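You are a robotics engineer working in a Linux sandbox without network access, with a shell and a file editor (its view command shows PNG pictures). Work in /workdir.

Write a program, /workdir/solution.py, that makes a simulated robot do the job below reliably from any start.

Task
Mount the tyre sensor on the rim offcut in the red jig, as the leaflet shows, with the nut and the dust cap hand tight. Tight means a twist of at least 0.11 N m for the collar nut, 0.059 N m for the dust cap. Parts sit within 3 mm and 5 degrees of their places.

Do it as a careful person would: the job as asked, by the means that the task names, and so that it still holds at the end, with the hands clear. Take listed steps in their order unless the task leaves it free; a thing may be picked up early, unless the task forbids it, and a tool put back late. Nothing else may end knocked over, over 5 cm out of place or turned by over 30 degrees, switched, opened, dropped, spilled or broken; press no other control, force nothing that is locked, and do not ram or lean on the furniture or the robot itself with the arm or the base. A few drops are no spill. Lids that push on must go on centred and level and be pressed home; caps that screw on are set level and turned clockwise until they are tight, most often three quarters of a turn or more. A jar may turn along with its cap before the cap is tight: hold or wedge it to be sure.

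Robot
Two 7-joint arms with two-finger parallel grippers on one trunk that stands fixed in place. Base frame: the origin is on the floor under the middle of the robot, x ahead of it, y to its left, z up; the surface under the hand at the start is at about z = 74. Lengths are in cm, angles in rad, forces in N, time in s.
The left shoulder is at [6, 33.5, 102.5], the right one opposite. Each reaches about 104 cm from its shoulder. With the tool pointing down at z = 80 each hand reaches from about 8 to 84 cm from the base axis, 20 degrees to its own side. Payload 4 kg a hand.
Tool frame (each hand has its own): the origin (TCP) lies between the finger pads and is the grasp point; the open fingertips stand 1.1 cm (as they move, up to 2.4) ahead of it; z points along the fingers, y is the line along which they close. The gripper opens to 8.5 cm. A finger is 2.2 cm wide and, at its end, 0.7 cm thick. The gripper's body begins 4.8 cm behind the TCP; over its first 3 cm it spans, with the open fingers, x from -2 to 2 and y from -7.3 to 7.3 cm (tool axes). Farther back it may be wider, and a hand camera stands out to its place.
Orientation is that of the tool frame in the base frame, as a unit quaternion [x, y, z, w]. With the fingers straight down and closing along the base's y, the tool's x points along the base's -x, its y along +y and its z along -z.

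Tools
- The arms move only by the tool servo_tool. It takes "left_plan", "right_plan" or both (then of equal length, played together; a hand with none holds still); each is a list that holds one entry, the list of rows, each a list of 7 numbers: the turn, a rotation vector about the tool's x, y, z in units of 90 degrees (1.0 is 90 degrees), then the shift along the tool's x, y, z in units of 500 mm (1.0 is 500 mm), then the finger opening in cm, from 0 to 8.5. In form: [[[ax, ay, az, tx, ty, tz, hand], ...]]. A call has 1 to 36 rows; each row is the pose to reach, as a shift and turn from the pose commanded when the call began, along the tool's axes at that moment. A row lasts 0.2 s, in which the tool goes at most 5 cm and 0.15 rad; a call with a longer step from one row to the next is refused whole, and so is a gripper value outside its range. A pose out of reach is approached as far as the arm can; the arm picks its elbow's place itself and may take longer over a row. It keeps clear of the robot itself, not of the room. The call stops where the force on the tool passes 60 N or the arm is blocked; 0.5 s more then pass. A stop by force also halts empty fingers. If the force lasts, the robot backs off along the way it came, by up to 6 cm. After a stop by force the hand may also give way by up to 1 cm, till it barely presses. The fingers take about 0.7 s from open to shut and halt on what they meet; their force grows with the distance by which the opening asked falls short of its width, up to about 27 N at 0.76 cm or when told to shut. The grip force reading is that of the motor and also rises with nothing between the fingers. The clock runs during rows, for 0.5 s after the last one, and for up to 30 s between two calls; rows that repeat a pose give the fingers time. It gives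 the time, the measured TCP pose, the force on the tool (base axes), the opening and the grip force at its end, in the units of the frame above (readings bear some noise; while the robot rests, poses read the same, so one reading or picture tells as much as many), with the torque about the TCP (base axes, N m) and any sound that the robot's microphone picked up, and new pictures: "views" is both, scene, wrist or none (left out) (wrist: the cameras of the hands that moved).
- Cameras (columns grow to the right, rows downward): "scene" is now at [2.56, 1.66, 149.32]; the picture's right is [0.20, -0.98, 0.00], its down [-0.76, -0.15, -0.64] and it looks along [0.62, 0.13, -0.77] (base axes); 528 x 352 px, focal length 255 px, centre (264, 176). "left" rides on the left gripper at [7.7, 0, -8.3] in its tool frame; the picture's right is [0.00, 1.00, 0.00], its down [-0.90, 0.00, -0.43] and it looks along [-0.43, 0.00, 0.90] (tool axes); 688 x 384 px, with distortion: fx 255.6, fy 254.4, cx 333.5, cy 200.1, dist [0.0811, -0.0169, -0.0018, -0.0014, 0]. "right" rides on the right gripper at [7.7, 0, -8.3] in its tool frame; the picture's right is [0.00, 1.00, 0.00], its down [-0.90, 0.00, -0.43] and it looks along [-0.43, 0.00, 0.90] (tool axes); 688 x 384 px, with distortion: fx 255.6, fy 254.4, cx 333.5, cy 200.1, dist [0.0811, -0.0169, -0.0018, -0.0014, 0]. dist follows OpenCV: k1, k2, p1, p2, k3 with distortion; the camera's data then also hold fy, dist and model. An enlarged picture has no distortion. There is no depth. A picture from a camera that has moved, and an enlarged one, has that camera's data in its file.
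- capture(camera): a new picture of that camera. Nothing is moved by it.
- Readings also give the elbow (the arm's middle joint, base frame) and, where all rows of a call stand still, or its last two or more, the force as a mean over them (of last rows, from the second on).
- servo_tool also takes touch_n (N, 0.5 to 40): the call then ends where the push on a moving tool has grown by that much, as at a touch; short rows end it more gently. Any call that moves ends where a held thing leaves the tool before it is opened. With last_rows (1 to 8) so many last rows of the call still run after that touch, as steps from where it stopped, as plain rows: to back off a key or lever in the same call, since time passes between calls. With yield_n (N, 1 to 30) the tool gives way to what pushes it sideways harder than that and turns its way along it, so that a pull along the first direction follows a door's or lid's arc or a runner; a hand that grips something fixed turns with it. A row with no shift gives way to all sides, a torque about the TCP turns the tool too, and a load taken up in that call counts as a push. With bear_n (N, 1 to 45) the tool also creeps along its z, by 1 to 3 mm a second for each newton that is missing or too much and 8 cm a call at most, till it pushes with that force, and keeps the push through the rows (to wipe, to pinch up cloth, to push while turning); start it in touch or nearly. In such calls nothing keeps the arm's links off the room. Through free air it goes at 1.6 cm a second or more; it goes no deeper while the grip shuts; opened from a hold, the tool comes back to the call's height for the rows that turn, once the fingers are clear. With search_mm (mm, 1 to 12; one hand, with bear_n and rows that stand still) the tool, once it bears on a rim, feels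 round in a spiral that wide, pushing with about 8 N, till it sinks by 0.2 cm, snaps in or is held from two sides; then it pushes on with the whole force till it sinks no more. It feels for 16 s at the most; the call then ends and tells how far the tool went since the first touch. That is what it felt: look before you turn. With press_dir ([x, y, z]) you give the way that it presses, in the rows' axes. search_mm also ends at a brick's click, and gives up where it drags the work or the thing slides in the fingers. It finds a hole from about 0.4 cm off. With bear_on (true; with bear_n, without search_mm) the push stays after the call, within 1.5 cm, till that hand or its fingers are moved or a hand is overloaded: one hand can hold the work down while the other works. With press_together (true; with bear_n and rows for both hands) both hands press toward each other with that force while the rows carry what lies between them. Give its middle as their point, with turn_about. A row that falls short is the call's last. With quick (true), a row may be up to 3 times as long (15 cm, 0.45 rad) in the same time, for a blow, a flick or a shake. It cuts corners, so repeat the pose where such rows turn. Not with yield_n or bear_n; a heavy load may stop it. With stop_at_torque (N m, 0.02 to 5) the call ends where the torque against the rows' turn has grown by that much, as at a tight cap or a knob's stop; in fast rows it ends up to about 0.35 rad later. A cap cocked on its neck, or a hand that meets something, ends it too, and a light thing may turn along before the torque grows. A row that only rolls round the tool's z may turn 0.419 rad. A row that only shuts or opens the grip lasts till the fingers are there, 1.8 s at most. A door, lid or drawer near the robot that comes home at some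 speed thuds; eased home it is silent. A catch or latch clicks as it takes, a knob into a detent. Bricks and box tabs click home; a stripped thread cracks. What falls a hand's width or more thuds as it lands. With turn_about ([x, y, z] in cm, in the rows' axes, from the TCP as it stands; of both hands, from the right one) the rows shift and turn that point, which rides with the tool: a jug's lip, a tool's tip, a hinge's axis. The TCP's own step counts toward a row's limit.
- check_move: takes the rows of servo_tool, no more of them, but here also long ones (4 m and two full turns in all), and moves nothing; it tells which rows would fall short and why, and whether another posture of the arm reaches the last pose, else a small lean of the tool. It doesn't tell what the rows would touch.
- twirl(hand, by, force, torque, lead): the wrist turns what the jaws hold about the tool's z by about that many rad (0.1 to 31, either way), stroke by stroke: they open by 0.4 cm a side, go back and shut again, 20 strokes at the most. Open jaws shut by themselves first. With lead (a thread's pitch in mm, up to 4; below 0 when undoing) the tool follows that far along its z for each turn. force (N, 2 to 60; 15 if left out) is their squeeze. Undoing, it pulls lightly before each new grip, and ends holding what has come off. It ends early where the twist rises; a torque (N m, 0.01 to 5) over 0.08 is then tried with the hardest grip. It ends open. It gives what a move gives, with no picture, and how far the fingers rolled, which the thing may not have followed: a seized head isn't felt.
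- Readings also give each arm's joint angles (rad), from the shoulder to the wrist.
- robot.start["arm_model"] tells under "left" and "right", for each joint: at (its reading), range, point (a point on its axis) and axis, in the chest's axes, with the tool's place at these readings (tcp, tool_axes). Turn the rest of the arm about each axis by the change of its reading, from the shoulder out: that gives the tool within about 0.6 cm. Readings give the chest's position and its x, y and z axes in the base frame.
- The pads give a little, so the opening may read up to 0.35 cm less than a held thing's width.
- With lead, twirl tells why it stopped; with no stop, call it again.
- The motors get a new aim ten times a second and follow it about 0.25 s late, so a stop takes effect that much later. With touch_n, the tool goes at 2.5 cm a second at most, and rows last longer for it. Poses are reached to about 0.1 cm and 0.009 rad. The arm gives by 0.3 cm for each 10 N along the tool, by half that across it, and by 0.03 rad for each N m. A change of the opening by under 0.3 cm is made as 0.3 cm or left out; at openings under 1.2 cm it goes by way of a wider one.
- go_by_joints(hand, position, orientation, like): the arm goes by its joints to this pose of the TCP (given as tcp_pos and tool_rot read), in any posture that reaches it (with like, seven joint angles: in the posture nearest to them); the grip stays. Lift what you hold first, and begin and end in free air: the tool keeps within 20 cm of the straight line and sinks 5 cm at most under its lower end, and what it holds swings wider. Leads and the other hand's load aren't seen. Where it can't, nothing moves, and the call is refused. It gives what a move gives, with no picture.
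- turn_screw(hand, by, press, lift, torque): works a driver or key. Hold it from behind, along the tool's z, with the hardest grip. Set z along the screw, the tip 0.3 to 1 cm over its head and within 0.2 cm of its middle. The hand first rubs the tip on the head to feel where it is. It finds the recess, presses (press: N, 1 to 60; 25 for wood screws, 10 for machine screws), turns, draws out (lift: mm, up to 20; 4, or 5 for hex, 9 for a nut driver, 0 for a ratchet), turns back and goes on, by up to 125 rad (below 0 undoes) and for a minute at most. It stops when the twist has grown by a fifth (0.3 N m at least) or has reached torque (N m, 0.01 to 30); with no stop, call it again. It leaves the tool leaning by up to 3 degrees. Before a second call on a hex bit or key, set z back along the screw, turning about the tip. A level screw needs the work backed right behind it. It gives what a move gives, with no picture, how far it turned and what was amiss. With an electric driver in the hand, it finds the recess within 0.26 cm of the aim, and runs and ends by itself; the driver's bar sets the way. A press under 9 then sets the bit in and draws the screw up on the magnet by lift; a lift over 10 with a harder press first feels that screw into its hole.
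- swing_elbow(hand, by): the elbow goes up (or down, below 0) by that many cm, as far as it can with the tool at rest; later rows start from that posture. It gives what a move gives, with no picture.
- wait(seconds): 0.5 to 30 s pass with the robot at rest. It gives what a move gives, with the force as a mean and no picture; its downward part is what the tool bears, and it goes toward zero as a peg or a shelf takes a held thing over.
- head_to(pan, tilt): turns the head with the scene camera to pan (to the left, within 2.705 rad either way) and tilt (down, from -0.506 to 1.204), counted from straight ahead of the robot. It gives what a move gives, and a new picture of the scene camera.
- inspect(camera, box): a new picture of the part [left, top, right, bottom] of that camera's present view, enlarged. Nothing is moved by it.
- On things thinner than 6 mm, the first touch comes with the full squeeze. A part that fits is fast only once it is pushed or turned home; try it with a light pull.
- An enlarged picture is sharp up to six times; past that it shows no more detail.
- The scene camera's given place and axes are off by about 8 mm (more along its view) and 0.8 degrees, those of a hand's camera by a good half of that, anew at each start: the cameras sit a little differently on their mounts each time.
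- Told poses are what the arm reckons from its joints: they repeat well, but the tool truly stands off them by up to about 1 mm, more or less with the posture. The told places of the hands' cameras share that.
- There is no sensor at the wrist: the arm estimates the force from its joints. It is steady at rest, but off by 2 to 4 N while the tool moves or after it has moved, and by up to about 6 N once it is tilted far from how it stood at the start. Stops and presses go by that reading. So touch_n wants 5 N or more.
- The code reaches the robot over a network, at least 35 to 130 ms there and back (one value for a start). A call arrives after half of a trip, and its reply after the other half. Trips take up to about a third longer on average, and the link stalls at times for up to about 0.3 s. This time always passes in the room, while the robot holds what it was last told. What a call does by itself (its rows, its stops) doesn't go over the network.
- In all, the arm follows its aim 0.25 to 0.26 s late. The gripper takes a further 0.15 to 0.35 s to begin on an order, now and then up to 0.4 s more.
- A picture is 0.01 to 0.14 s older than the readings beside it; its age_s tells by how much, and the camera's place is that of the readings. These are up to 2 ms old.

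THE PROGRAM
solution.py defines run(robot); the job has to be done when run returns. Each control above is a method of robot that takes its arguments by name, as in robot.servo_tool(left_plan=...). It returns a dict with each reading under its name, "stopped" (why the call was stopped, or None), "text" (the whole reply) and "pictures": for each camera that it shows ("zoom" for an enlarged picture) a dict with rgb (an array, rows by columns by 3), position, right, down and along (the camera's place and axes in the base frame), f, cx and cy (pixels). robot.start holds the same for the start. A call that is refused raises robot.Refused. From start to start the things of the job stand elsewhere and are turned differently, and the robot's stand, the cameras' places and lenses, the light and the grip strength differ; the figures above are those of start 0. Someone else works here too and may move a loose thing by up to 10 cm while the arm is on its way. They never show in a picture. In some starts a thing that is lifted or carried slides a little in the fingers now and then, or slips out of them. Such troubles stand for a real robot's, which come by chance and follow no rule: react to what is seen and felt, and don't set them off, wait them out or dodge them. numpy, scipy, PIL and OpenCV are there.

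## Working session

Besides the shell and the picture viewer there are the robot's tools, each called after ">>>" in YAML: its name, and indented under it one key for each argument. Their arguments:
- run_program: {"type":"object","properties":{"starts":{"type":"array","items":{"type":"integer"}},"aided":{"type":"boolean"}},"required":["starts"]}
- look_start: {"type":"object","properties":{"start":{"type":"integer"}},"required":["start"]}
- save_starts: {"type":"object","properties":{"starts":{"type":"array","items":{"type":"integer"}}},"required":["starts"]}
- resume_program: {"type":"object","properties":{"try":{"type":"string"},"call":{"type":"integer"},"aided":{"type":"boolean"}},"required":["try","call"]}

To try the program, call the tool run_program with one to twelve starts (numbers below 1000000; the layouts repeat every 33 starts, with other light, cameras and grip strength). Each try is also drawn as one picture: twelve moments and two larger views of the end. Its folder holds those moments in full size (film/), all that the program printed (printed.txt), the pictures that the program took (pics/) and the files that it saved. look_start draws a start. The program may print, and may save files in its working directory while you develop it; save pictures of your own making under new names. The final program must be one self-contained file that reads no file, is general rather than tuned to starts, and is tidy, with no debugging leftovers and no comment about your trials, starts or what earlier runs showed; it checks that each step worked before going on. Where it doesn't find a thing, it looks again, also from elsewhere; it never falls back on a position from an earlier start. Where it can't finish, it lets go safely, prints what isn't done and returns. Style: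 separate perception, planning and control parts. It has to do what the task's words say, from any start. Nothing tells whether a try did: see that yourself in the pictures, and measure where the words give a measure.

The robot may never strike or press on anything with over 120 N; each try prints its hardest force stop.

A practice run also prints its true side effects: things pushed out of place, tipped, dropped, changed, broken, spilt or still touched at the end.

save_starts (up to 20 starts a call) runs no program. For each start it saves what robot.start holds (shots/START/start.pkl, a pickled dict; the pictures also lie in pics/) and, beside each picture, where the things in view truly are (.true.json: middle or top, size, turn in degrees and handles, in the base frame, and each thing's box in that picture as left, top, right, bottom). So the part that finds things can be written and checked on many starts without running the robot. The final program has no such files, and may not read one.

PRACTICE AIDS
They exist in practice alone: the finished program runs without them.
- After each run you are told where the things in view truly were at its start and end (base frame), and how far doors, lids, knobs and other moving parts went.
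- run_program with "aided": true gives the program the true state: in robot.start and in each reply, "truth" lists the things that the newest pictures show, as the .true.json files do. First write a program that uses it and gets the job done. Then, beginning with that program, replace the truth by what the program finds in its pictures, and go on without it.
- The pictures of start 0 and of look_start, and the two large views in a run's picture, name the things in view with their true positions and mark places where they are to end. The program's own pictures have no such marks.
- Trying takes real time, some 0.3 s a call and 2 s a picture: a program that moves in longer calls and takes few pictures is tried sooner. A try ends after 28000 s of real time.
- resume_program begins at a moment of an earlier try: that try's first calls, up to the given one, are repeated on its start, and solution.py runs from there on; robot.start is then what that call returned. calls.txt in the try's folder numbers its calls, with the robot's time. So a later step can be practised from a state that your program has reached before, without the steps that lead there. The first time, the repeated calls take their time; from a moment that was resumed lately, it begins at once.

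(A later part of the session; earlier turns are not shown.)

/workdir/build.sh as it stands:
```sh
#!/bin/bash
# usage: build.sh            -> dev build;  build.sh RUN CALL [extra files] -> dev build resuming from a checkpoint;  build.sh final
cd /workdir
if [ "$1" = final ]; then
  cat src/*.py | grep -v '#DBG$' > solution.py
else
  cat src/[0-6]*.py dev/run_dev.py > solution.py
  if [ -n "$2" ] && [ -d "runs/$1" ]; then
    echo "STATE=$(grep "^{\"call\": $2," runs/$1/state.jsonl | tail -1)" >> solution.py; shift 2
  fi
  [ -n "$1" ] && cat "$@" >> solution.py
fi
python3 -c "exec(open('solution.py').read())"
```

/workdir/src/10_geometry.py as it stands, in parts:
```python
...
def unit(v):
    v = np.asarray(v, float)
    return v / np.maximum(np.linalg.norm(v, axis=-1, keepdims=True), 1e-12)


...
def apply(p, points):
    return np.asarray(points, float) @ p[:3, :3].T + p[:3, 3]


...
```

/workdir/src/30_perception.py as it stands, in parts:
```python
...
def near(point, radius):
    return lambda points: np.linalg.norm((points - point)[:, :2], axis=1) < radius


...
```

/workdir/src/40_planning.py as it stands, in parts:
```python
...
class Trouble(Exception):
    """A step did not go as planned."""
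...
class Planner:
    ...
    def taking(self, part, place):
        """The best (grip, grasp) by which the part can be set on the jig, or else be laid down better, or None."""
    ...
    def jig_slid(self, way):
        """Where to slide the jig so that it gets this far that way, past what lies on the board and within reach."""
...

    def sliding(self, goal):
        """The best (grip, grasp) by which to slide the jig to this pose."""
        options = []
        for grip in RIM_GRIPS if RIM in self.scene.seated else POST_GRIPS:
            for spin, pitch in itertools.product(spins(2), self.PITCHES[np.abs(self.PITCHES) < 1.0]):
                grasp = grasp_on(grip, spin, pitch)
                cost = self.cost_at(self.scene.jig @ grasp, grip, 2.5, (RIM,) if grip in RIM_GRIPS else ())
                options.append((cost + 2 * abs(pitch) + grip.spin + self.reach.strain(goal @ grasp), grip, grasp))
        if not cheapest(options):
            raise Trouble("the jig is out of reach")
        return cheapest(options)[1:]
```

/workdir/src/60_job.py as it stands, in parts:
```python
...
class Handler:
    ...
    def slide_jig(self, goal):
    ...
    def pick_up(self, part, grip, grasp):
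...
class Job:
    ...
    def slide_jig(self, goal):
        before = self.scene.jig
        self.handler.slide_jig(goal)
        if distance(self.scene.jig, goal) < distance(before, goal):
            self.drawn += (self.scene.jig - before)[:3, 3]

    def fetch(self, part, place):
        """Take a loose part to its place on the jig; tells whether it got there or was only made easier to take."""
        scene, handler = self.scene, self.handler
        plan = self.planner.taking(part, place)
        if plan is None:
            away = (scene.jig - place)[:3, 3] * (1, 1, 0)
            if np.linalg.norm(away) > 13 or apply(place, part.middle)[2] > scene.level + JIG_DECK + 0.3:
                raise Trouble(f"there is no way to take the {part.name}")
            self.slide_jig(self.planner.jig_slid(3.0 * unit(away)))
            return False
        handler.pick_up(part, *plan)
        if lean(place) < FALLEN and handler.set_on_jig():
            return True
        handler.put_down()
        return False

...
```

```bash
cd /workdir && cat src/30_perception.py
```

```text
# ======================================================================================
# Perception: the parts' edges are matched with the pictures of the left hand's camera.
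# ======================================================================================

GLIMPSED, SEEN, CLEARLY_SEEN = 0.3, 0.42, 0.7  # scores: worth a closer look, enough to go by, and beyond doubt


def tool_pose(reply, side):
    return pose(reply[side + "_tcp_pos"], Rotation.from_quat(reply[side + "_tool_rot"]).as_matrix())


def camera_pose(picture):
    axes = np.stack([picture["right"], picture["down"], picture["along"]], axis=1)
    return pose(picture["position"], Rotation.from_matrix(axes).as_matrix())


class Lens:
    """Turns points in the camera's frame into pixels, and pixels into rays."""

    def __init__(self, picture):
        self.focal = np.array([picture["f"], picture.get("fy", picture["f"])], float)
        self.centre = np.array([picture["cx"], picture["cy"]], float) - 0.5
        self.dist = np.array(picture.get("dist", np.zeros(5)), float)
        self.size = np.array(picture["rgb"].shape[1::-1])

    def _bend(self, flat):
        x, y = flat.T
        k1, k2, p1, p2, k3 = self.dist
        r2 = np.minimum(x * x + y * y, 3.0)
        gain = r2 * (k1 + r2 * (k2 + r2 * k3))
        return np.stack([x * gain + 2 * p1 * x * y + p2 * (r2 + 2 * x * x),
                         y * gain + 2 * p2 * x * y + p1 * (r2 + 2 * y * y)], axis=1)

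    def pixels(self, local):
        flat = local[:, :2] / np.maximum(local[:, 2:], 1e-3)
        return (flat + self._bend(flat) if self.dist.any() else flat) * self.focal + self.centre

    def rays(self, pixels):
        bent = flat = (np.asarray(pixels, float) - self.centre) / self.focal
        for _ in range(5):
            flat = bent - self._bend(flat)
        return np.c_[flat, np.ones(len(flat))]


class View(Lens):
    """One picture, with the tool's pose and opening when it was taken."""

    def __init__(self, picture, eye, opening):
        super().__init__(picture)
        self.eye, self.opening = eye, round(float(opening), 2)
        self.tool = camera_pose(picture) @ inverse(eye.told_mount)
        self.rgb = np.ascontiguousarray(picture["rgb"][..., :3]).astype(np.float32)
        self.tone = cv2.GaussianBlur(np.log(self.rgb + 25.0), (0, 0), 1.0)
        red, green, blue = cv2.split(cv2.GaussianBlur(np.log(self.rgb + 8.0), (0, 0), 1.0))
        self.chroma = np.dstack([red - blue, green - (red + blue) / 2])
        self._fields = {}

    @property
    def camera(self):
        return self.tool @ self.eye.mount

    @property
    def hand(self):
        return hand_shape(self.opening), self.tool

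    def project(self, points):
        return self.pixels(apply(inverse(self.camera), np.atleast_2d(points)))

    def ground(self, pixels, height):
        """Where the rays through these pixels meet a level plane."""
        camera = self.camera
        rays = self.rays(pixels) @ camera[:3, :3].T
        return camera[:3, 3] + rays * (height - camera[2, 3]) / np.minimum(rays[:, 2:], -0.05)

    def scale(self, point):
        """Pixels to the cm at this point."""
        return self.focal[0] / max(apply(inverse(self.camera), point)[2], 5.0)

    def coloured(self, colour):
        """The pixels of one colour, told by how they differ from the board's blue."""
        warm, green = cv2.split(self.chroma - self.eye.board_chroma)
        plain, light = np.abs(green) < 0.15, self.tone[..., 1]
        blue, grey = plain & (warm < 0.22), plain & (warm > 0.22) & (warm < 0.87)
        return {
            "blue": blue,
            "grey": grey,
            "black": grey & (light < np.median(light[blue] if blue.any() else light) - 0.15),
            "wood": plain & (warm > 0.87) & (warm < 1.45),
            "red": (warm > 1.0) & (green < -0.23),
            "orange": (warm > 1.3) & (green > -0.23),
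            "green": (warm < 0.95) & (green > 0.2),
        }[colour]

    def field(self, shrink):
        """The edges of the picture made smaller, as complex numbers: their firmness and twice their direction."""
        if shrink not in self._fields:
            small = cv2.resize(self.rgb, None, fx=1 / shrink, fy=1 / shrink, interpolation=cv2.INTER_AREA)
            tone = cv2.GaussianBlur(np.log(small + 25.0), (0, 0), 0.7)
            slope = (cv2.Sobel(tone, -1, 1, 0) + 1j * cv2.Sobel(tone, -1, 0, 1)) / 8
            field = (slope**2).sum(axis=2) / ((np.abs(slope) ** 2).sum(axis=2) + 0.04**2)
            self._fields[shrink] = field.astype(np.complex64)
        return self._fields[shrink]

    def edges_across(self, pixels, normals, reach):
        """The clearest edges along each normal: how far off they lie, and how clear they are."""
        steps = np.arange(-reach - 2, reach + 3)
        along = normals[:, ::-1] * (1, -1)
        profile = 0
        for side in (-2.0, 0.0, 2.0):
            at = ((pixels + side * along)[:, None] + steps[:, None] * normals[:, None]).astype(np.float32)
            profile += cv2.remap(self.tone, at[..., 0], at[..., 1], cv2.INTER_LINEAR, None, cv2.BORDER_REPLICATE) / 3
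        slope = np.linalg.norm(profile[:, 2:] - profile[:, :-2], axis=2) / 2
        a, b, c = slope[:, :-2], slope[:, 1:-1], slope[:, 2:]
        peak = (b >= a) & (b > c)
        where = steps[2:-2] + np.where(peak, 0.5 * (a - c) / np.minimum(a - 2 * b + c, -1e-9), 0)
        strength = peak * b**2 / (b**2 + 0.04**2) * (1 + np.minimum(b / 0.3, 1)) / 2
        best = np.argsort(-strength, axis=1)[:, :6]
        return np.take_along_axis(where, best, 1), np.take_along_axis(strength, best, 1)


@dataclass
class Sight:
    """A body as one view should show it. Others are (shape, pose) pairs that may hide it."""

    view: View
    shape: Shape
    place: np.ndarray
    others: tuple = ()

    def outline(self, chosen):
        local = inverse(self.view.camera) @ self.place
        return self.view.pixels(apply(local, self.shape.contour(inverse(local)[:3, 3], chosen)))

    def visible(self):
        """The edge points in plain view: their numbers, their pixels and the normals there."""
        view, shape, camera = self.view, self.shape, self.view.camera
        local = inverse(camera) @ self.place
        eye = inverse(local)[:3, 3]
        points = shape.contour(eye)
        seen = apply(local, points)
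        pixels = view.pixels(seen)
        run = view.pixels(apply(local, points + 0.01 * shape.tangents)) - pixels
        good = shape.on_surface(eye) & (seen[:, 2] > 1) & np.all((pixels > 4) & (pixels < view.size - 5), axis=1)
        good &= np.linalg.norm(run, axis=1) * seen[:, 2] > 0.002 * view.focal[0]
        for body, place in ((shape, self.place), *self.others):
            back = inverse(place) @ camera
            good[good] = ~body.hides(back[:3, 3], apply(back, seen[good]))
        chosen = np.flatnonzero(good)
        return chosen, pixels[chosen], unit(run[chosen, ::-1] * (1, -1))

    def shrink(self, fineness=1.0):
        """By how much to make the picture smaller so that a pixel is about a step between edge points."""
        pixels = 0.7 * self.shape.spacing * self.view.scale(self.place[:3, 3]) / fineness
        return max(round(2 * pixels) / 2, 1.0)

    def _agreement(self, pixels, normals, moves, shrink):
        field = self.view.field(shrink)
        spots = np.rint((pixels + 0.5) / shrink - 0.5).astype(int) + np.rint(moves / shrink).astype(int)[:, None]
        found = field[np.clip(spots[..., 1], 0, field.shape[0] - 1), np.clip(spots[..., 0], 0, field.shape[1] - 1)]
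        return (found @ ((normals[:, 0] - 1j * normals[:, 1]) ** 2).astype(np.complex64)).real

    def scores(self, moves, shrink):
        """How well the picture's edges run along the outline, from 0 to 1, when that is moved by these pixels."""
        _, pixels, normals = self.visible()
        fewest = min(0.2 * len(self.shape.points), 250)
        return self._agreement(pixels, normals, moves, shrink) / max(len(pixels), fewest)

    def evidence(self, moves, shrink):
        """Like the scores, but more for a longer outline; edges that fall together count once."""
        _, pixels, normals = self.visible()
        apart = np.unique(pixels // (2 * shrink) @ (1, 1000), return_index=True)[1]
        return self._agreement(pixels[apart], normals[apart], moves, shrink) / np.sqrt(len(apart) + 1)

    def score(self, fineness=2.5):
        return float(self.scores(np.zeros((1, 2)), self.shrink(fineness))[0])


def fit(sights_for, spread, reaches):
    """The small numbers, each expected within its spread of zero, that lay these sights' outlines on the edges."""
    spread = np.array(spread, float)
    x, free = np.zeros(len(spread)), np.flatnonzero(spread)
    prior = 1 / spread[free] ** 2
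    for reach in reaches:
        sights = sights_for(x)
        picks = [sight.visible() for sight in sights]
        found = [s.view.edges_across(p[1], p[2], reach) for s, p in zip(sights, picks) if len(p[0])]
        if not found:
            break
        where, strength = (np.vstack(column) for column in zip(*found))
        slopes = np.stack([
            np.concatenate([np.sum((s.outline(p[0]) - p[1]) * p[2], axis=1) for s, p in zip(sights_for(x + dx), picks)])
            for dx in 1e-5 * np.eye(len(x))[free]], axis=1) / 1e-5
        step = np.zeros(len(free))
        for sigma in np.geomspace(reach / 2, max(reach / 6, 0.6), 12):
            likeness = strength * np.exp(-0.5 * ((where - (slopes @ step)[:, None]) / sigma) ** 2)
            share = 0.25 * likeness / (likeness.sum(axis=1, keepdims=True) + 0.1)
            firmness = slopes.T @ (slopes * share.sum(axis=1, keepdims=True)) + np.diag(prior)
            step = np.linalg.solve(firmness, slopes.T @ (share * where).sum(axis=1) - prior * x[free])
        x[free] += step
    return x


def refine(views, part, guess, spread, others=(), axes=np.eye(3), reaches=(8, 4, 3)):
    """The part's pose fitted to the views, as (score, pose). The spread is along and about the given axes."""
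    middle = pose(apply(guess, part.middle), axes)

    def sights_for(x):
        place = middle @ nudge(x) @ inverse(middle) @ guess
        return [Sight(view, part.shape, place, (view.hand, *others)) for view in views]

    sights = sights_for(fit(sights_for, spread, reaches))
    return float(np.mean([sight.score() for sight in sights])), sights[0].place


def best_first(found):
    return sorted(found, key=lambda item: -item[0])


def refine_widely(views, part, guess, spread, others=()):
    """The fit that starts at the guess, unless one that starts a spread away from it is clearly better."""

    def exactness(item):
        sights = [Sight(view, part.shape, item[1], (view.hand, *others)) for view in views]
        return np.mean([sight.score(part.shape.spacing / 0.043) for sight in sights])

    steps = np.diag(spread)[np.multiply(spread, [1] * 3 + [part.radius / 2] * 3) > 0.05]
    plain = refine(views, part, guess, spread, others)
    best = max((refine(views, part, guess @ nudge(step), spread, others) for step in (*steps, *-steps)), key=exactness)
    return best if exactness(best) > exactness(plain) + 0.02 else plain


def likely_pixels(view, part, height, allowed, fineness):
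    """Pixels amid enough of the part's colour, and their places on a level plane, as far as those are allowed."""
    centre = view.ground([view.size / 2], height)[0]
    shrink = Sight(view, part.shape, shift(*centre)).shrink(fineness)
    mask = cv2.resize(view.coloured(part.colour).astype(np.float32), None, fx=1 / shrink, fy=1 / shrink,
                      interpolation=cv2.INTER_AREA)
    girth = np.sort(np.ptp(part.shape.corners, axis=0))[:2].mean()
    hand, tool = view.hand

    def places(chosen):
        pixels = (np.argwhere(chosen)[:, ::-1] + 0.5) * shrink - 0.5
        return pixels, view.ground(pixels, height)

    mask[mask > 0] *= ~hand.hides(view.eye.mount[:3, 3], apply(inverse(tool), places(mask > 0)[1]))
    pixels, points = places(cv2.GaussianBlur(mask, (0, 0), 0.3 * girth * view.scale(centre) / shrink) > part.cover)
    keep = allowed(points)
    return pixels[keep], points[keep], shrink


def likenesses(view, part, floor, allowed, tilts, fineness=1.0):
    """Rough poses in which one view may show the part resting at about this height, as (evidence, pose), best first."""
    pixels, points, shrink = likely_pixels(view, part, floor + part.middle[2], allowed, fineness)
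    if not len(points):
        return []
    offsets = (points - (points.min(axis=0) + points.max(axis=0)) / 2)[:, :2]
    cells = np.unique(np.rint(offsets / 5), axis=0, return_inverse=True)[1].ravel()
    found = []
    for cell, tilt in itertools.product(np.unique(cells), tilts):
        spots, centre, rest = pixels[cells == cell], points[cells == cell].mean(axis=0), part.resting(tilt)
        lift = apply(rest, part.middle)[2]
        anchor = spots[np.argmin(np.linalg.norm(points[cells == cell] - centre, axis=1))]
        best = (0.0,)
        for yaw in part.yaws(tilt, fineness):
            place = shift(*view.ground([anchor], floor + lift)[0]) @ upright((0, 0, -lift), yaw) @ rest
            scores = Sight(view, part.shape, place).evidence(spots - anchor, shrink)
            best = max(best, (scores.max(), yaw, scores.argmax()))
        if best[0] > 0:
            middle = view.ground([spots[best[2]]], floor + lift)[0]
            found.append((best[0], shift(*middle) @ upright((0, 0, -lift), best[1]) @ rest))
    return best_first(found)


def sharpened(views, part, place, spread, others):
    """A fit that starts from a rough pose."""
    reach = int(np.clip(3 * Sight(views[0], part.shape, place).shrink(), 4, 16))
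    return refine(views, part, place, spread, others, reaches=(reach, reach // 2 + 1, 3))


def sightings(view, part, floor, allowed, tilts=(np.eye(4),), others=()):
    """The best of the likenesses, fitted to the view."""
    return best_first(sharpened([view], part, place, (0.3, 0.3, 0.3, 0.02, 0.02, 0.1), others)
                      for _, place in likenesses(view, part, floor, allowed, tilts)[:4])


def near(point, radius):
    return lambda points: np.linalg.norm((points - point)[:, :2], axis=1) < radius


def ranged(view, other, part, place):
    """The pose moved along one view's line of sight to where the other view shows it best."""
    middle, sight = apply(place, part.middle), Sight(other, part.shape, place)
    slides = np.outer(np.arange(-3.0, 3.0, part.shape.spacing), unit(middle - view.camera[:3, 3]))
    scores = sight.scores(other.project(middle + slides) - other.project(middle), sight.shrink())
    return shift(*slides[scores.argmax()]) @ place


def sinking(part, place, floor, others):
    """How deep the part would stick in the floor or in one of the other bodies."""
    points = apply(place, part.shape.contour(np.zeros(3)))
    return max([floor - points[:, 2].min()] + [-shape.gap(apply(inverse(at), points)) for shape, at in others])


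def stereo_poses(views, part, guesses, floor, others):
    """Rough poses from the first of two views, fitted to both, as (merit, score, pose).

    The merit grows with the length of edge that a pose explains, so a part is not taken to lie upside down
    merely because less of it would then show. A pose that sinks into another body loses by that.
    """
    found = []
    for _, place in guesses:
        score, place = sharpened(views, part, ranged(*views, part, place), (0.3, 0.3, 0.3, 0.15, 0.15, 0.15), others)
        score, place = refine(views, part, place, (0.2, 0.2, 0.2, 0.05, 0.05, 0.05), others)
        edges = sum(len(Sight(view, part.shape, place, (view.hand, *others)).visible()[0]) for view in views)
        score -= float(np.clip(0.5 * sinking(part, place, floor, others) - 0.12, 0.0, 0.3))
        found.append(((score - SEEN) * edges, score, place))
    return found


def resting_pose(views, part, floors, allowed, others):
    """The part in two views from different sides, as (score, pose). It may lie at any of these heights, or lean."""
    found = [(0.0, 0.0, np.eye(4))]
    for floor, tilt, pair in itertools.product(floors, part.flat_tilts, (views, views[::-1])):
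        found += stereo_poses(pair, part, likenesses(pair[0], part, floor, allowed, [tilt])[:2], floors[0], others)
    _, score, place = best_first(found)[0]
    log("  flat", part.name, [(round(m), round(s, 2), six_of(raised(p, -floors[0]))) for m, s, p in best_first(found)[:1]])  #DBG
    if score < CLEARLY_SEEN or lean(place) > 0.1:
        fineness = 1.0 if part.small else part.shape.spacing / 0.42
        for floor, pair in zip(floors * 2, itertools.cycle((views, views[::-1]))):
            guesses = likenesses(pair[0], part, floor, allowed, part.all_tilts, fineness)
            found += stereo_poses(pair, part, guesses[:6], floors[0], others)
        _, score, place = best_first(found)[0]
        log("  leaning", part.name, [(round(m), round(s, 2), six_of(raised(p, -floors[0]))) for m, s, p in best_first(found)[:2]])  #DBG
    return score, part.tidied(place, floors[0])


def held_pose(view, part, grip, expected):
    """The part's pose in the tool frame, as (score, pose). It may have slid or swung between the pads.

    One view tells little about a slide along the line of sight or a swing, so those have to earn their place.
    """
    pivot = apply(expected, grip.point)
    ray = unit((pivot - view.eye.mount[:3, 3]) * (1, 0, 1))
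    axes = np.stack([np.cross(Y, ray), Y, ray], axis=1)

    def merit(item):
        score, held = item
        depth = (apply(held, grip.point) - pivot) @ ray
        return score - 0.25 * (abs(depth) + abs(six_of(held @ inverse(expected))[4]))

    def fitted(held, spread):
        score, place = refine([view], part, view.tool @ held, spread, (), view.tool[:3, :3] @ axes, (10, 5, 3))
        return score, inverse(view.tool) @ place

    shrink = Sight(view, part.shape, view.tool @ expected).shrink()
    slides = np.outer(np.arange(-1.5, 1.5, 0.5 * part.shape.spacing), axes[:, 0])
    moves = view.project(apply(view.tool, pivot + slides)) - view.project(apply(view.tool, pivot))
    rough = []
    for depth, angle in itertools.product((-0.6, -0.3, 0.0, 0.3, 0.6), np.arange(-8, 9) * min(0.08, 0.3 / part.radius)):
        held = shift(*(pivot + depth * ray)) @ turn(Y, angle) @ shift(*-pivot) @ expected
        scores = Sight(view, part.shape, view.tool @ held, (view.hand,)).scores(moves, shrink)
        rough.append((scores.max(), shift(*slides[scores.argmax()]) @ held))
    found = [fitted(expected, (0.01, 0.03, 0.004, 0.002, 0.001, 0.01))]
    found += [fitted(held, (0.1, 0.05, 0.1, 0.01, 0.02, 0.04)) for _, held in sorted(rough, key=merit)[-4:]]
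    for s, h in (found[0], max(found[1:], key=merit)):  #DBG
        log("    held", round(s, 2), round(merit((s, h)), 2), apply(h, grip.point) - pivot, six_of(h @ inverse(expected))[3:])  #DBG
    best = max(found, key=merit)
    return best if merit(best) > merit(found[0]) + 0.04 else found[0]


def sagged_pose(view, part, grip, expected):
    """Like held_pose, for a part that has slid down to the fingertips and may hang askew."""
    pivot, found = shift(*apply(expected, grip.point)), []
    for sag, roll, angle in itertools.product(np.arange(1, 5) * 0.4, (-0.1, 0.0, 0.1), np.arange(-2, 3) * 0.15):
        held = pivot @ turn(X, roll) @ turn(Y, angle) @ shift(z=sag) @ inverse(pivot) @ expected
        found.append(refine([view], part, view.tool @ held, (0.2, 0.1, 0.2, 0.05, 0.05, 0.05), (), view.tool[:3, :3],
                            (10, 5, 3)))
    score, place = best_first(found)[0]
    return score, inverse(view.tool) @ place


def turned_like(place, other):
    """The pose or its half turn, whichever faces more nearly like the other."""
    return place if place[:3, 0] @ other[:3, 0] > 0 else place @ turn(Z, np.pi)


def facing_front(views, places):
    """The jig's pose in each view, turned so that its FRONT label lies where the views show white on the red."""
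    spots = np.linspace(0.2, 0.8, 15)[:, None] * (LABEL[1] - LABEL[0]) + LABEL[0] + (0, 0.15, 0)

    def whiteness(poses):
        pixels = [np.clip(v.project(apply(p, spots)).astype(int), 0, v.size - 1) for v, p in zip(views, poses)]
        return np.mean([view.chroma[p[:, 1], p[:, 0], 1] for view, p in zip(views, pixels)])

    return max(([turned_like(place, places[0] @ turn(Z, angle)) for place in places] for angle in (0, np.pi)),
               key=whiteness)


def blue_ground(view, level):
    """Points on the outline of the board, as far as the view shows it."""
    mask = cv2.morphologyEx(view.coloured("blue").astype(np.uint8), cv2.MORPH_OPEN, np.ones((5, 5)))
    outlines = cv2.findContours(mask, cv2.RETR_EXTERNAL, cv2.CHAIN_APPROX_NONE)[0]
    return view.ground(max(outlines, key=cv2.contourArea)[::5, 0], level)


def pegs_and_holders(view, level):
    """Points over whatever is wooden in the view."""
    mask = cv2.morphologyEx(view.coloured("wood").astype(np.uint8), cv2.MORPH_OPEN, np.ones((3, 3)))
    points = view.ground(np.argwhere(mask)[:, ::-1], level + 0.6)
    return np.unique(np.round(points / 0.3), axis=0) * 0.3


class Eye:
    """The left hand's camera: takes views, and knows how it truly sits on the hand."""

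    def __init__(self, robot, arm):
        self.robot, self.arm = robot, arm
        picture = robot.start["pictures"][arm.side]
        self.lens = Lens(picture)
        self.mount = self.told_mount = inverse(arm.pose) @ camera_pose(picture)
        self.board_chroma = np.zeros(2, np.float32)

    def whole(self):
        return View(self.robot.capture(camera=self.arm.side)["pictures"][self.arm.side], self, self.arm.width)

    def zoom(self, box):
        reply = self.robot.inspect(camera=self.arm.side, box=[int(round(edge)) for edge in box])
        return View(reply["pictures"]["zoom"], self, self.arm.width)

    def look(self, points, margin):
        """An enlarged view that takes in these points with a margin in cm."""
        local = apply(inverse(self.arm.pose @ self.mount), np.atleast_2d(points))
        pixels, size = self.lens.pixels(local), self.lens.size
        extent = np.ptp(pixels, axis=0) + 2 * margin * self.lens.focal / local[:, 2].mean()
        half = size / 2 * np.clip((extent / size).max(), 1 / 6, 0.95)
        middle = np.clip((pixels.min(axis=0) + pixels.max(axis=0)) / 2, half, size - half)
        return self.zoom([*(middle - half), *(middle + half)])

    def balance(self, view):
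        """Take the board's blue in this light as the measure for all colours; tells whether the board shows."""
        blue = view.chroma[view.chroma[..., 0] < -0.2]
        if len(blue) > 5000:
            self.board_chroma = np.median(blue, axis=0)
        return len(blue) > 5000

    def calibrate(self, views, places):
        """Fit the camera's mount to views of the jig from all round. Gives (score, jig's pose)."""
        corners = JIG.shape.corners[:24]
        seen = [apply(inverse(view.camera) @ place, corners) for view, place in zip(views, places)]
        first = upright(places[0][:3, 3], heading(places[0]))
        spread = np.array([0.5] * 3 + [0.01] * 3 + [1.0] * 3 + [0.05])

        def model(x):
            return self.told_mount @ nudge(x[:6]), first @ upright(x[6:9], x[9])

        def misses(x):
            mount, jig = model(x)
            gaps = [view.pixels(apply(inverse(view.tool @ mount) @ jig, corners)) - view.pixels(points)
                    for view, points in zip(views, seen)]
            return np.r_[np.ravel(gaps) / 8, x / spread]

        rough = least_squares(misses, np.zeros(10), loss="soft_l1").x

        def sights_for(x):
            mount, jig = model(rough + x[:10])
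            sights = []
            for view, slack in zip(views, x[10:].reshape(-1, 3)):
                back = view.camera @ inverse(view.tool @ mount)
                hand = (view.hand[0], back @ view.tool)
                sights.append(Sight(view, JIG.shape, back @ shift(*slack) @ jig, (hand,)))
            return sights

        x = fit(sights_for, np.r_[spread, np.full(3 * len(views), 0.03)], (8, 4, 3))
        score = float(np.mean([sight.score() for sight in sights_for(x)]))
        self.mount, jig = model(rough + x[:10])
        return score, jig
```

```bash
cd /workdir && dev/lg.sh 048_start85 200 | head -120; cat dev/lg.sh; cat dev/show.py; cat dev/h.py
```

```text
  1 STEP move the right arm aside None
 21 STEP find the jig None
 26   flat sensor [(261, 0.84, array([59.929, 19.028, -0.004, -0.   ,  0.   ,  1.568]))]
 26 taking sensor 0 [59.93  19.028 75.172  0.     0.     1.568] [59.93  19.028 78.92   0.    -0.     1.568]
 30   gripped 1.48 [-0.018  0.027 -0.056 -0.    -0.003 -0.   ] [1.1 0.  0.7]
 31 placing sensor 0.07 [60.561 -6.376 80.777  0.003 -0.     1.488]
 33     sagged 0.27 [ 0.407 -0.067  1.715] [0.011 0.248 0.002]
 33 TROUBLE Trouble('the sensor lies awry in the fingers') 0.9 [60.61 -6.33 89.71]
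 33 parking sensor [52.     8.5   75.172  0.     0.     2.618] [51.984  8.509 78.977  0.001  0.002  2.618]
 35     sagged 0.38 [-0.58  -0.078  1.644] [-0.002 -0.345  0.075]
 46   flat sensor [(202, 0.73, array([51.959,  8.477, -0.065,  0.001,  0.008,  0.122]))]
 46 taking sensor 0 [51.971  8.475 75.172  0.     0.     0.122] [51.971  8.475 78.92  -0.     0.     3.263]
 50   gripped 1.44 [-0.028 -0.076  0.041  0.004 -0.002 -0.001] [ 0.5 -0.3  0.4]
 51 placing sensor 0.07 [60.555 -6.366 80.679  0.001 -0.004  1.489]
 59   part above its seat by -0.06 [-0.    -0.035]
 67 STEP fit the sensor None
 71   flat grommet [(158, 0.79, array([ 67.984, -16.986,   0.856,  -0.005,  -0.007,   0.   ]))]
 72 taking grommet 0 [ 67.982 -16.984  76.028   0.      0.      0.   ] [ 67.546 -16.548  78.141  -0.212  -0.212   2.356]
 76   gripped 1.87 [-0.017 -0.024  0.012  0.001  0.001 -0.001] [0.  0.  1.1]
 77 placing grommet 0.99 [60.612 -5.69  82.268 -0.301  0.024  1.488]
 86   part above its seat by -0.01 [ 0.035 -0.042]
 94   check grommet 0.78 [ 0.071 -0.028  4.977  0.005  0.    -2.356]
 94 STEP fit the grommet None
 98   flat rim [(354, 0.93, array([70.419, 21.064,  0.857,  0.002,  0.002, -1.574]))]
 98 taking rim 0 [70.419 21.062 76.029 -0.    -0.    -1.574] [70.829 21.06  77.776 -0.     0.     4.709]
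103   gripped 5.58 [ 0.012  0.042 -0.096 -0.001 -0.004 -0.004] [ 1.3 -1.   1.5]
104 placing rim 0.07 [60.191 -6.34  82.345  0.004  0.001  1.49 ]
113 TROUBLE Dropped('a part slipped out of the fingers') 3.31 [59.7  -6.43 84.94]
119   flat rim [(292, 0.85, array([60.538, -6.453,  6.131, -0.342, -0.308,  1.464]))]
119   leaning rim [(293, 0.85, array([60.538, -6.452,  6.13 , -0.342, -0.307,  1.464])), (293, 0.85, array([60.538, -6.452,  6.131, -0.342, -0.308,  1.464]))]
120 taking rim 0 [60.538 -6.452 81.302 -0.342 -0.307  1.464] [59.457 -6.354 82.732 -0.04  -0.417  1.487]
124   gripped 5.62 [-0.057 -0.108  0.322  0.008  0.001 -0.003] [-2.2  0.1  1.7]
125 parking rim [54.156 11.194 78.667 -0.625  0.361  2.021] [53.368 11.722 79.811 -0.517 -0.308  2.1  ]
136   flat rim [(172, 0.67, array([54.301, 10.906, -0.239,  0.061,  0.124,  2.088]))]
136   leaning rim [(317, 0.88, array([54.347, 10.956,  0.072, -0.002, -0.004,  2.091])), (317, 0.88, array([54.347, 10.955,  0.071, -0.002, -0.004,  2.091]))]
136 taking rim 1 [54.344 10.953 75.172  0.     0.     2.091] [53.988 10.75  77.15   0.     0.     2.091]
140   gripped 5.62 [-0.022 -0.075 -0.025 -0.001  0.003  0.004] [1.2 0.7 0.4]
141 placing rim 0.07 [60.167 -6.346 82.505 -0.003  0.001  1.486]
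146 TROUBLE Dropped('a part slipped out of the fingers') 0.86 [60.36 -6.37 86.83]
152   flat rim [(0, 0.0, array([  0.   ,   0.   , -75.172,   0.   ,   0.   ,   0.   ]))]
152   leaning rim [(0, 0.0, array([  0.   ,   0.   , -75.172,   0.   ,   0.   ,   0.   ])), (-15, 0.39, array([63.233, -6.5  ,  5.548, -1.582, -1.509,  0.855]))]
154 candidate rim 0.65 [61.732 -5.545 75.259 -0.005 -0.001 -1.658]
158   flat rim [(0, 0.0, array([  0.   ,   0.   , -75.172,   0.   ,   0.   ,   0.   ]))]
158   leaning rim [(26, 0.46, array([64.703, -5.379,  7.447, -1.245, -1.044,  1.21 ])), (6, 0.43, array([63.461, -6.381,  2.71 ,  0.862,  0.779,  1.342]))]
158 candidate rim 0.55 [65.604 -5.584 77.451 -2.083 -1.932  0.326]
162   flat rim [(77, 0.54, array([65.873, -5.666,  1.111,  0.169,  0.168,  1.479]))]
162   leaning rim [(271, 0.87, array([66.03 , -5.688,  1.168,  0.379,  0.349,  1.458])), (271, 0.87, array([66.03 , -5.688,  1.17 ,  0.379,  0.349,  1.458]))]
163 TROUBLE Trouble('there is no way to take the rim') 1.87 [59.81 -8.79 90.11]
169   flat rim [(30, 0.48, array([66.222, -5.674,  2.09 , -1.947, -1.791,  0.551]))]
169   leaning rim [(257, 0.84, array([66.034, -5.665,  1.168,  0.379,  0.351,  1.457])), (257, 0.84, array([66.034, -5.666,  1.168,  0.379,  0.351,  1.457]))]
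170 TROUBLE Trouble('there is no way to take the rim') 2.89 [60.32 -8.89 90.03]
176   flat rim [(64, 0.53, array([65.856, -5.644,  1.12 ,  0.189,  0.181,  1.479]))]
176   leaning rim [(261, 0.85, array([66.039, -5.667,  1.165,  0.38 ,  0.351,  1.457])), (261, 0.85, array([66.039, -5.667,  1.164,  0.38 ,  0.351,  1.457]))]
177 TROUBLE Trouble('there is no way to take the rim') 3.86 [60.37 -8.88 90.17]
183   flat rim [(217, 0.77, array([66.008, -5.659,  1.132,  0.335,  0.309,  1.464]))]
183   leaning rim [(228, 0.79, array([66.015, -5.658,  1.176,  0.365,  0.338,  1.46 ])), (217, 0.77, array([66.008, -5.659,  1.132,  0.335,  0.309,  1.464]))]
184 TROUBLE Trouble('there is no way to take the rim') 4.88 [60.38 -8.93 90.13]
190   flat rim [(243, 0.8, array([66.021, -5.669,  1.141,  0.363,  0.335,  1.461]))]
190   leaning rim [(266, 0.84, array([66.022, -5.672,  1.238,  0.382,  0.352,  1.457])), (265, 0.84, array([66.022, -5.671,  1.235,  0.382,  0.352,  1.457]))]
191 TROUBLE Trouble('there is no way to take the rim') 5.89 [60.35 -8.92 90.14]
197   flat rim [(131, 0.64, array([66.002, -5.667,  1.052,  0.234,  0.219,  1.452]))]
197   leaning rim [(267, 0.84, array([66.022, -5.683,  1.193,  0.381,  0.352,  1.457])), (267, 0.84, array([66.022, -5.683,  1.191,  0.381,  0.352,  1.457]))]
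198 TROUBLE Trouble('there is no way to take the rim') 6.86 [60.3  -8.91 90.13]
204   flat rim [(110, 0.6, array([65.932, -5.674,  1.082,  0.234,  0.219,  1.476]))]
204   leaning rim [(259, 0.84, array([66.036, -5.682,  1.199,  0.378,  0.349,  1.458])), (258, 0.84, array([66.036, -5.683,  1.223,  0.38 ,  0.352,  1.457]))]
205 TROUBLE Trouble('there is no way to take the rim') 7.88 [60.33 -8.88 90.12]
211   flat rim [(101, 0.56, array([66.79 , -5.729,  1.643,  0.169,  0.161,  1.481]))]
211   leaning rim [(273, 0.86, array([66.045, -5.661,  1.169,  0.381,  0.351,  1.457])), (272, 0.86, array([66.045, -5.661,  1.17 ,  0.381,  0.351,  1.457]))]
212 TROUBLE Trouble('there is no way to take the rim') 8.5 [60.38 -8.92 90.12]
218   flat rim [(141, 0.65, array([66.055, -5.663,  0.985,  0.274,  0.222,  1.462]))]
218   leaning rim [(261, 0.84, array([66.033, -5.675,  1.209,  0.38 ,  0.35 ,  1.458])), (260, 0.84, array([66.033, -5.675,  1.221,  0.381,  0.352,  1.458]))]
219 TROUBLE Trouble('there is no way to take the rim') 8.5 [60.38 -8.91 90.11]
221 STEP fit the rim there is no way to take the rim
#!/bin/bash
# brief log
grep -vE "held |slack|lowered|calib|survey|CHECKPOINT|inspect jig|  jig |check sensor|pre-grasp" /workdir/runs/$1/log.txt | cut -c1-${2:-170}
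exec(open('/workdir/dev/h.py').read())
ims=[];run=None;sc=0.7;cols=3
for a in sys.argv[1:]:
    if a.startswith('-s'): sc=float(a[2:])
    elif a.startswith('-c'): cols=int(a[2:])
    elif 'start' in a: run=a
    else:
        im=cv2.imread(pic_file(run,int(a))); im=np.clip(255*(im/255.)**0.7,0,255).astype(np.uint8); im=cv2.resize(im,None,fx=sc,fy=sc,interpolation=cv2.INTER_AREA)
        cv2.putText(im,run+' '+a,(3,12),0,0.4,(0,255,255)); ims.append(im)
if os.path.exists('/workdir/pics/m.png'): os.remove('/workdir/pics/m.png')
tile(ims,cols)
# offline harness: restore a Job from a checkpoint
import glob,json,os,sys,time,pickle
import numpy as np, cv2
np.set_printoptions(precision=2,suppress=True,linewidth=200)
for f in sorted(glob.glob('/workdir/src/[0-6]*.py'))+['/workdir/dev/run_dev.py']: exec(open(f).read())
def log(*a): print(*a)
def picture(f):
    p=json.load(open(f[:-4]+'.json')); p['rgb']=cv2.imread(f)[...,::-1].copy(); return p
class FakeRobot:
    def __init__(s,n): s.start=pickle.load(open(f'/workdir/shots/{n%33}/start.pkl','rb'))
def states(run): return [json.loads(l) for l in open(f'/workdir/runs/{run}/state.jsonl')]
def job_at(run,k):
    job=Job(FakeRobot(int(run.split('start')[1]))); restore(job,states(run)[k]); return job
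def tile(ims,cols,out='/workdir/pics/m.png'):
    h=max(i.shape[0] for i in ims); w=max(i.shape[1] for i in ims)
    M=np.zeros((h*((len(ims)+cols-1)//cols),w*cols,3),np.uint8)
    for k,i in enumerate(ims): M[k//cols*h:k//cols*h+i.shape[0],k%cols*w:k%cols*w+i.shape[1]]=i
    cv2.imwrite(out,M)
def draw(sights,scale=1.0,gamma=0.7):
    view=sights[0].view
    im=np.clip(255*(view.rgb[...,::-1]/255.)**gamma,0,255).astype(np.uint8)
    im=cv2.resize(im,None,fx=scale,fy=scale,interpolation=cv2.INTER_CUBIC)
    for t in sights:
        for p in t.visible()[1]: cv2.circle(im,tuple(int(round(16*((a+.5)*scale-.5))) for a in p),12,(0,255,255),-1,cv2.LINE_AA,4)
    return im
def pic_file(run,call):
    calls=[int(l.split()[0]) for l in open(f'/workdir/runs/{run}/pics.txt') if l.split()[0].isdigit()]
    fs=[f for f in sorted(glob.glob(f'/workdir/runs/{run}/pics/*.png'),key=lambda f:int(os.path.basename(f).split('_')[0])) if not os.path.basename(f).startswith('000')]
    fs=fs[len(fs)-len(calls):]
    return fs[calls.index(call)]
def job_before(run,call):
    st=states(run); k=max(i for i,d in enumerate(st) if d['call']<=call); return job_at(run,k)
def view_at(run,call,job,opening=3.0): return View(picture(pic_file(run,call)),job.eye,opening)
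```

```bash
cd /workdir && cat runs/048_start85/pics.txt | tr '\n' ';' | cut -c1-1500; python3 dev/show.py 048_start85 161 162 151 152 -s0.7 -c2
```

```text
4 left [ 57.83   6.96 111.99] 255.6;5 zoom [ 57.83   6.96 112.  ] 669.0;6 zoom [ 57.83   6.96 112.  ] 671.6;7 zoom [ 57.83   6.96 112.  ] 670.2;8 zoom [ 57.83   6.96 112.  ] 656.4;9 zoom [ 57.83   6.96 112.  ] 652.5;10 zoom [ 57.83   6.96 112.  ] 657.8;12 zoom [ 58.4   -3.8  100.33] 477.9;14 zoom [ 59.65  -8.32 100.43] 451.1;16 zoom [48.05 -5.2  96.59] 535.0;19 zoom [66.76 -3.31 99.62] 467.3;21 zoom [60.85  7.38 95.99] 457.1;24 zoom [ 61.85  24.85 100.88] 706.5;26 zoom [ 58.67  13.24 100.92] 706.9;28 zoom [59.85 11.3  91.21] 652.8;33 zoom [ 59.95 -14.03  97.97] 437.4;35 zoom [58.71  4.67 89.94] 437.4;44 zoom [ 55.16  13.78 100.89] 706.5;46 zoom [ 49.42   3.2  100.86] 706.9;48 zoom [59.5   9.46 91.18] 652.5;53 zoom [ 59.89 -14.03  98.  ] 432.0;54 zoom [ 59.88 -14.04  98.01] 547.6;56 zoom [ 59.83 -13.86  90.89] 433.5;57 zoom [ 59.83 -13.86  90.9 ] 374.3;63 zoom [ 59.52 -12.96 100.01] 589.4;64 zoom [ 59.52 -12.96 100.01] 1525.8;66 zoom [67.23 -5.96 99.99] 858.4;67 zoom [67.23 -5.95 99.98] 1525.8;69 zoom [ 72.09 -12.99 100.89] 1497.5;71 zoom [ 64.52 -22.24 100.86] 1520.0;72 zoom [ 64.51 -22.25 100.86] 526.0;74 zoom [ 70.9  -19.96  91.27] 1523.9;79 zoom [ 60.14 -10.54  99.86] 1418.7;80 zoom [ 60.18 -10.51  99.9 ] 583.7;82 zoom [ 60.45 -10.04  97.15] 1417.0;83 zoom [ 60.45 -10.05  97.16] 499.8;90 zoom [ 59.55 -12.99  99.93] 586.0;91 zoom [ 59.55 -12.99  99.94] 1525.8;93 zoom [67.2  -5.92 99.95] 851.2;94 zoom [67.19 -5.92 99.96] 1525.8;96 zoom [ 72.48  27.23 100.9 ] 626.2;98 zoom [ Traceback (most recent call last):
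  File "/workdir/dev/show.py", line 8, in <module>
    im=cv2.imread(pic_file(run,int(a))); im=np.clip(255*(im/255.)**0.7,0,255).astype(np.uint8); im=cv2.resize(im,None,fx=sc,fy=sc,interpolation=cv2.INTER_AREA)
                  ~~~~~~~~^^^^^^^^^^^^
  File "<string>", line 30, in pic_file
ValueError: 161 is not in list
```

View /workdir/pics/m.png

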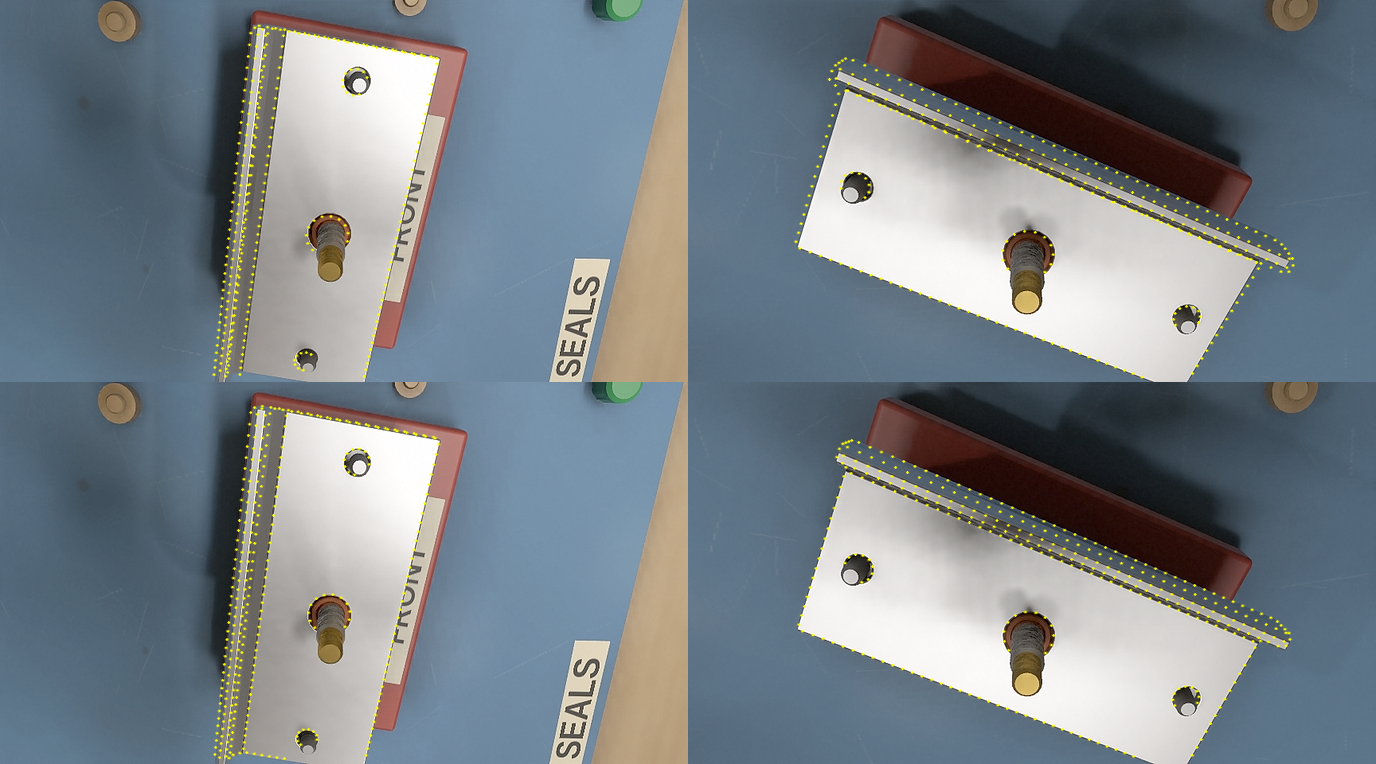

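```bash
cd /workdir && rm -f pics/m.png; awk '$1>=105 && $1<=170 {printf "%s ", $1}' runs/048_start85/pics.txt; echo; python3 dev/show.py 048_start85 160 162 163 145 -s0.8 -c2; grep CHECKPOINT runs/048_start85/log.txt | cut -c1-60
```

```text
107 108 111 117 119 120 122 127 134 136 138 143 144 150 152 154 156 158 160 162 163 167 169 170 
 21 CHECKPOINT
 42 CHECKPOINT
 67 CHECKPOINT
 94 CHECKPOINT
115 CHECKPOINT
132 CHECKPOINT
148 CHECKPOINT
165 CHECKPOINT
172 CHECKPOINT
179 CHECKPOINT
186 CHECKPOINT
193 CHECKPOINT
200 CHECKPOINT
207 CHECKPOINT
214 CHECKPOINTTraceback (most recent call last):
  File "/workdir/dev/show.py", line 8, in <module>
    im=cv2.imread(pic_file(run,int(a))); im=np.clip(255*(im/255.)**0.7,0,255).astype(np.uint8); im=cv2.resize(im,None,fx=sc,fy=sc,interpolation=cv2.INTER_AREA)
                  ~~~~~~~~^^^^^^^^^^^^
  File "<string>", line 30, in pic_file
ValueError: 145 is not in list
```

```bash
cd /workdir && python3 dev/show.py 048_start85 160 162 163 144 -s0.8 -c2; cat dev/q2.py
```

```text
exec(open('/workdir/dev/h.py').read())
def chain(job,part,pl):
    out=[]
    for step in range(4):
        try: grip,grasp=job.planner.taking(part,pl)
        except TypeError as e: out.append('FAIL'); break
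        c=job.planner.placing(part,grip,inverse(grasp)) if lean(pl)<FALLEN else None
        out.append(f'g{part.grips.index(grip)} lean{np.pi-lean(pl@grasp):.2f}')
        if c: out.append(f'placed {c[0]:.1f}'); break
        c=(0,job.planner.laying(part,grip,inverse(grasp))); pl=part.tidied(c[1],job.scene.level); z=apply(pl,part.shape.corners)[:,2].min()-job.scene.level
        out.append(f'-> {lean(pl):.2f} drop {z:.1f} lean{np.pi-lean(c[1]@grasp):.2f} {pl[:2,3]}')
        if any(abs(lean(a)-lean(pl))<0.02 for a in part.topples): pl=upright((*pl[:2,3],job.scene.level),heading(pl))
    return out
if __name__=='__main__' and len(sys.argv)==1:
  for run,calls,part,mid in (('038_start9',(59,61),SENSOR,None),('038_start3',(45,47),SENSOR,None),('038_start9',(229,231),RIM,None),('038_start3',(185,187),RIM,None),('038_start3',(24,26),SENSOR,None)):
    job=job_before(run,calls[0]); vs=[view_at(run,c,job,8.0) for c in calls]; sc=job.scene
    mid=np.mean([v.ground([v.size/2],sc.level+1.5)[0] for v in vs],axis=0); t=time.time()
    s,pl=resting_pose(vs,part,sc.floors(mid),near(mid,2.4),sc.bodies(but=(part,)))
    print(run,part.name,round(s,2),six_of(raised(pl,-sc.level)),round(time.time()-t,1)); sc.loose[part]=pl; t=time.time()
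    print(chain(job,part,pl),round(time.time()-t,1))
```

View /workdir/pics/m.png

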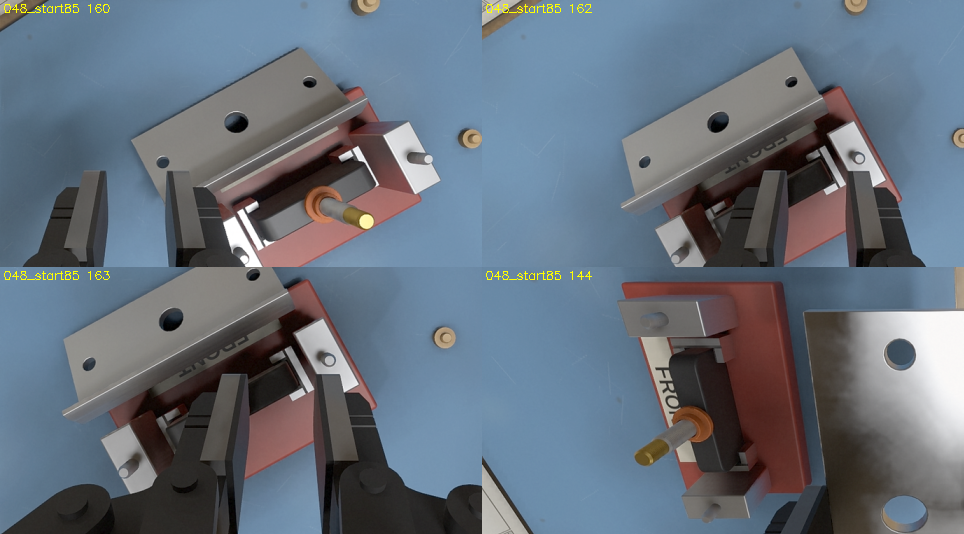

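```bash
cd /workdir && python3 - <<'E'
import re
p='src/40_planning.py'; s=open(p).read()
s=s.replace('''    def sliding(self, goal):''','''    def jig_aside(self, part, place):
        """Where to slide the jig for a part that can't be taken: away from it, or nearer if it lies all on the jig."""
        jig = self.scene.jig[:3, 3]
        if not near(jig, 13)(place[None, :3, 3])[0]:
            raise Trouble(f"there is no way to take the {part.name}")
        rides = apply(place, part.shape.corners)[:, 2].min() > self.scene.level + 1.0
        way = self.reach.shoulder - jig if rides else jig - apply(place, part.middle)
        return self.jig_slid(3.0 * unit(way * (1, 1, 0)))

    def sliding(self, goal):''')
open(p,'w').write(s)
p='src/60_job.py'; s=open(p).read()
old=s[s.index("        scene, handler = self.scene, self.handler\n        plan = self.planner.taking"):s.index("        handler.pick_up(part, *plan)")]
new='''        handler = self.handler
        plan = self.planner.taking(part, place)
        if plan is None:
            if np.linalg.norm(self.drawn) > 10:
                raise Trouble(f"there is no way to take the {part.name}")
            self.slide_jig(self.planner.jig_aside(part, place))
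            return False
'''
s=s.replace(old,new)
open(p,'w').write(s)
E
./build.sh 048_start85 165; ls runs | tail -3
```

```text
048_start86
048_start87
048_start99
```

>>> resume_program:
  try: "048_start85"
  call: 165

```text
start 85: the program ran to its end; ended at 940 s after 136 calls; force stops 0; side effects: none; picture: runs/049_start85/film.png
truly, at the start (base frame, cm): valve jig middle [60.6, -6.4, 78.3], turned 85.0 degrees; upright tyre sensor middle [60.0, 19.0, 78.7], turned -90.0 degrees; sealing grommet middle [68.0, -17.0, 76.3], turned -90.0 degrees; wheel rim offcut middle [70.9, 21.0, 76.9], turned -90.0 degrees; collar nut middle [73.3, -23.3, 76.0], turned -73.0 degrees; dust cap middle [50.0, -3.9, 75.9], turned -50.0 degrees; blue parts board middle [63.0, -1.0, 75.1], turned -90.0 degrees
truly, at the end (base frame, cm): valve jig middle [56.6, -6.3, 78.3], turned 85.0 degrees; upright tyre sensor middle [56.6, -6.3, 80.5], turned -96.0 degrees; sealing grommet middle [56.6, -6.2, 80.5], turned -143.0 degrees; wheel rim offcut middle [56.2, -6.2, 81.4], turned 84.0 degrees; collar nut middle [56.6, -6.3, 81.8], turned -109.0 degrees; dust cap middle [56.6, -6.3, 83.9], turned -86.0 degrees; blue parts board middle [63.0, -1.0, 75.1], turned -90.0 degrees; valve mount leaflet middle [90.1, 2.8, 87.3], turned -90.0 degrees
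```

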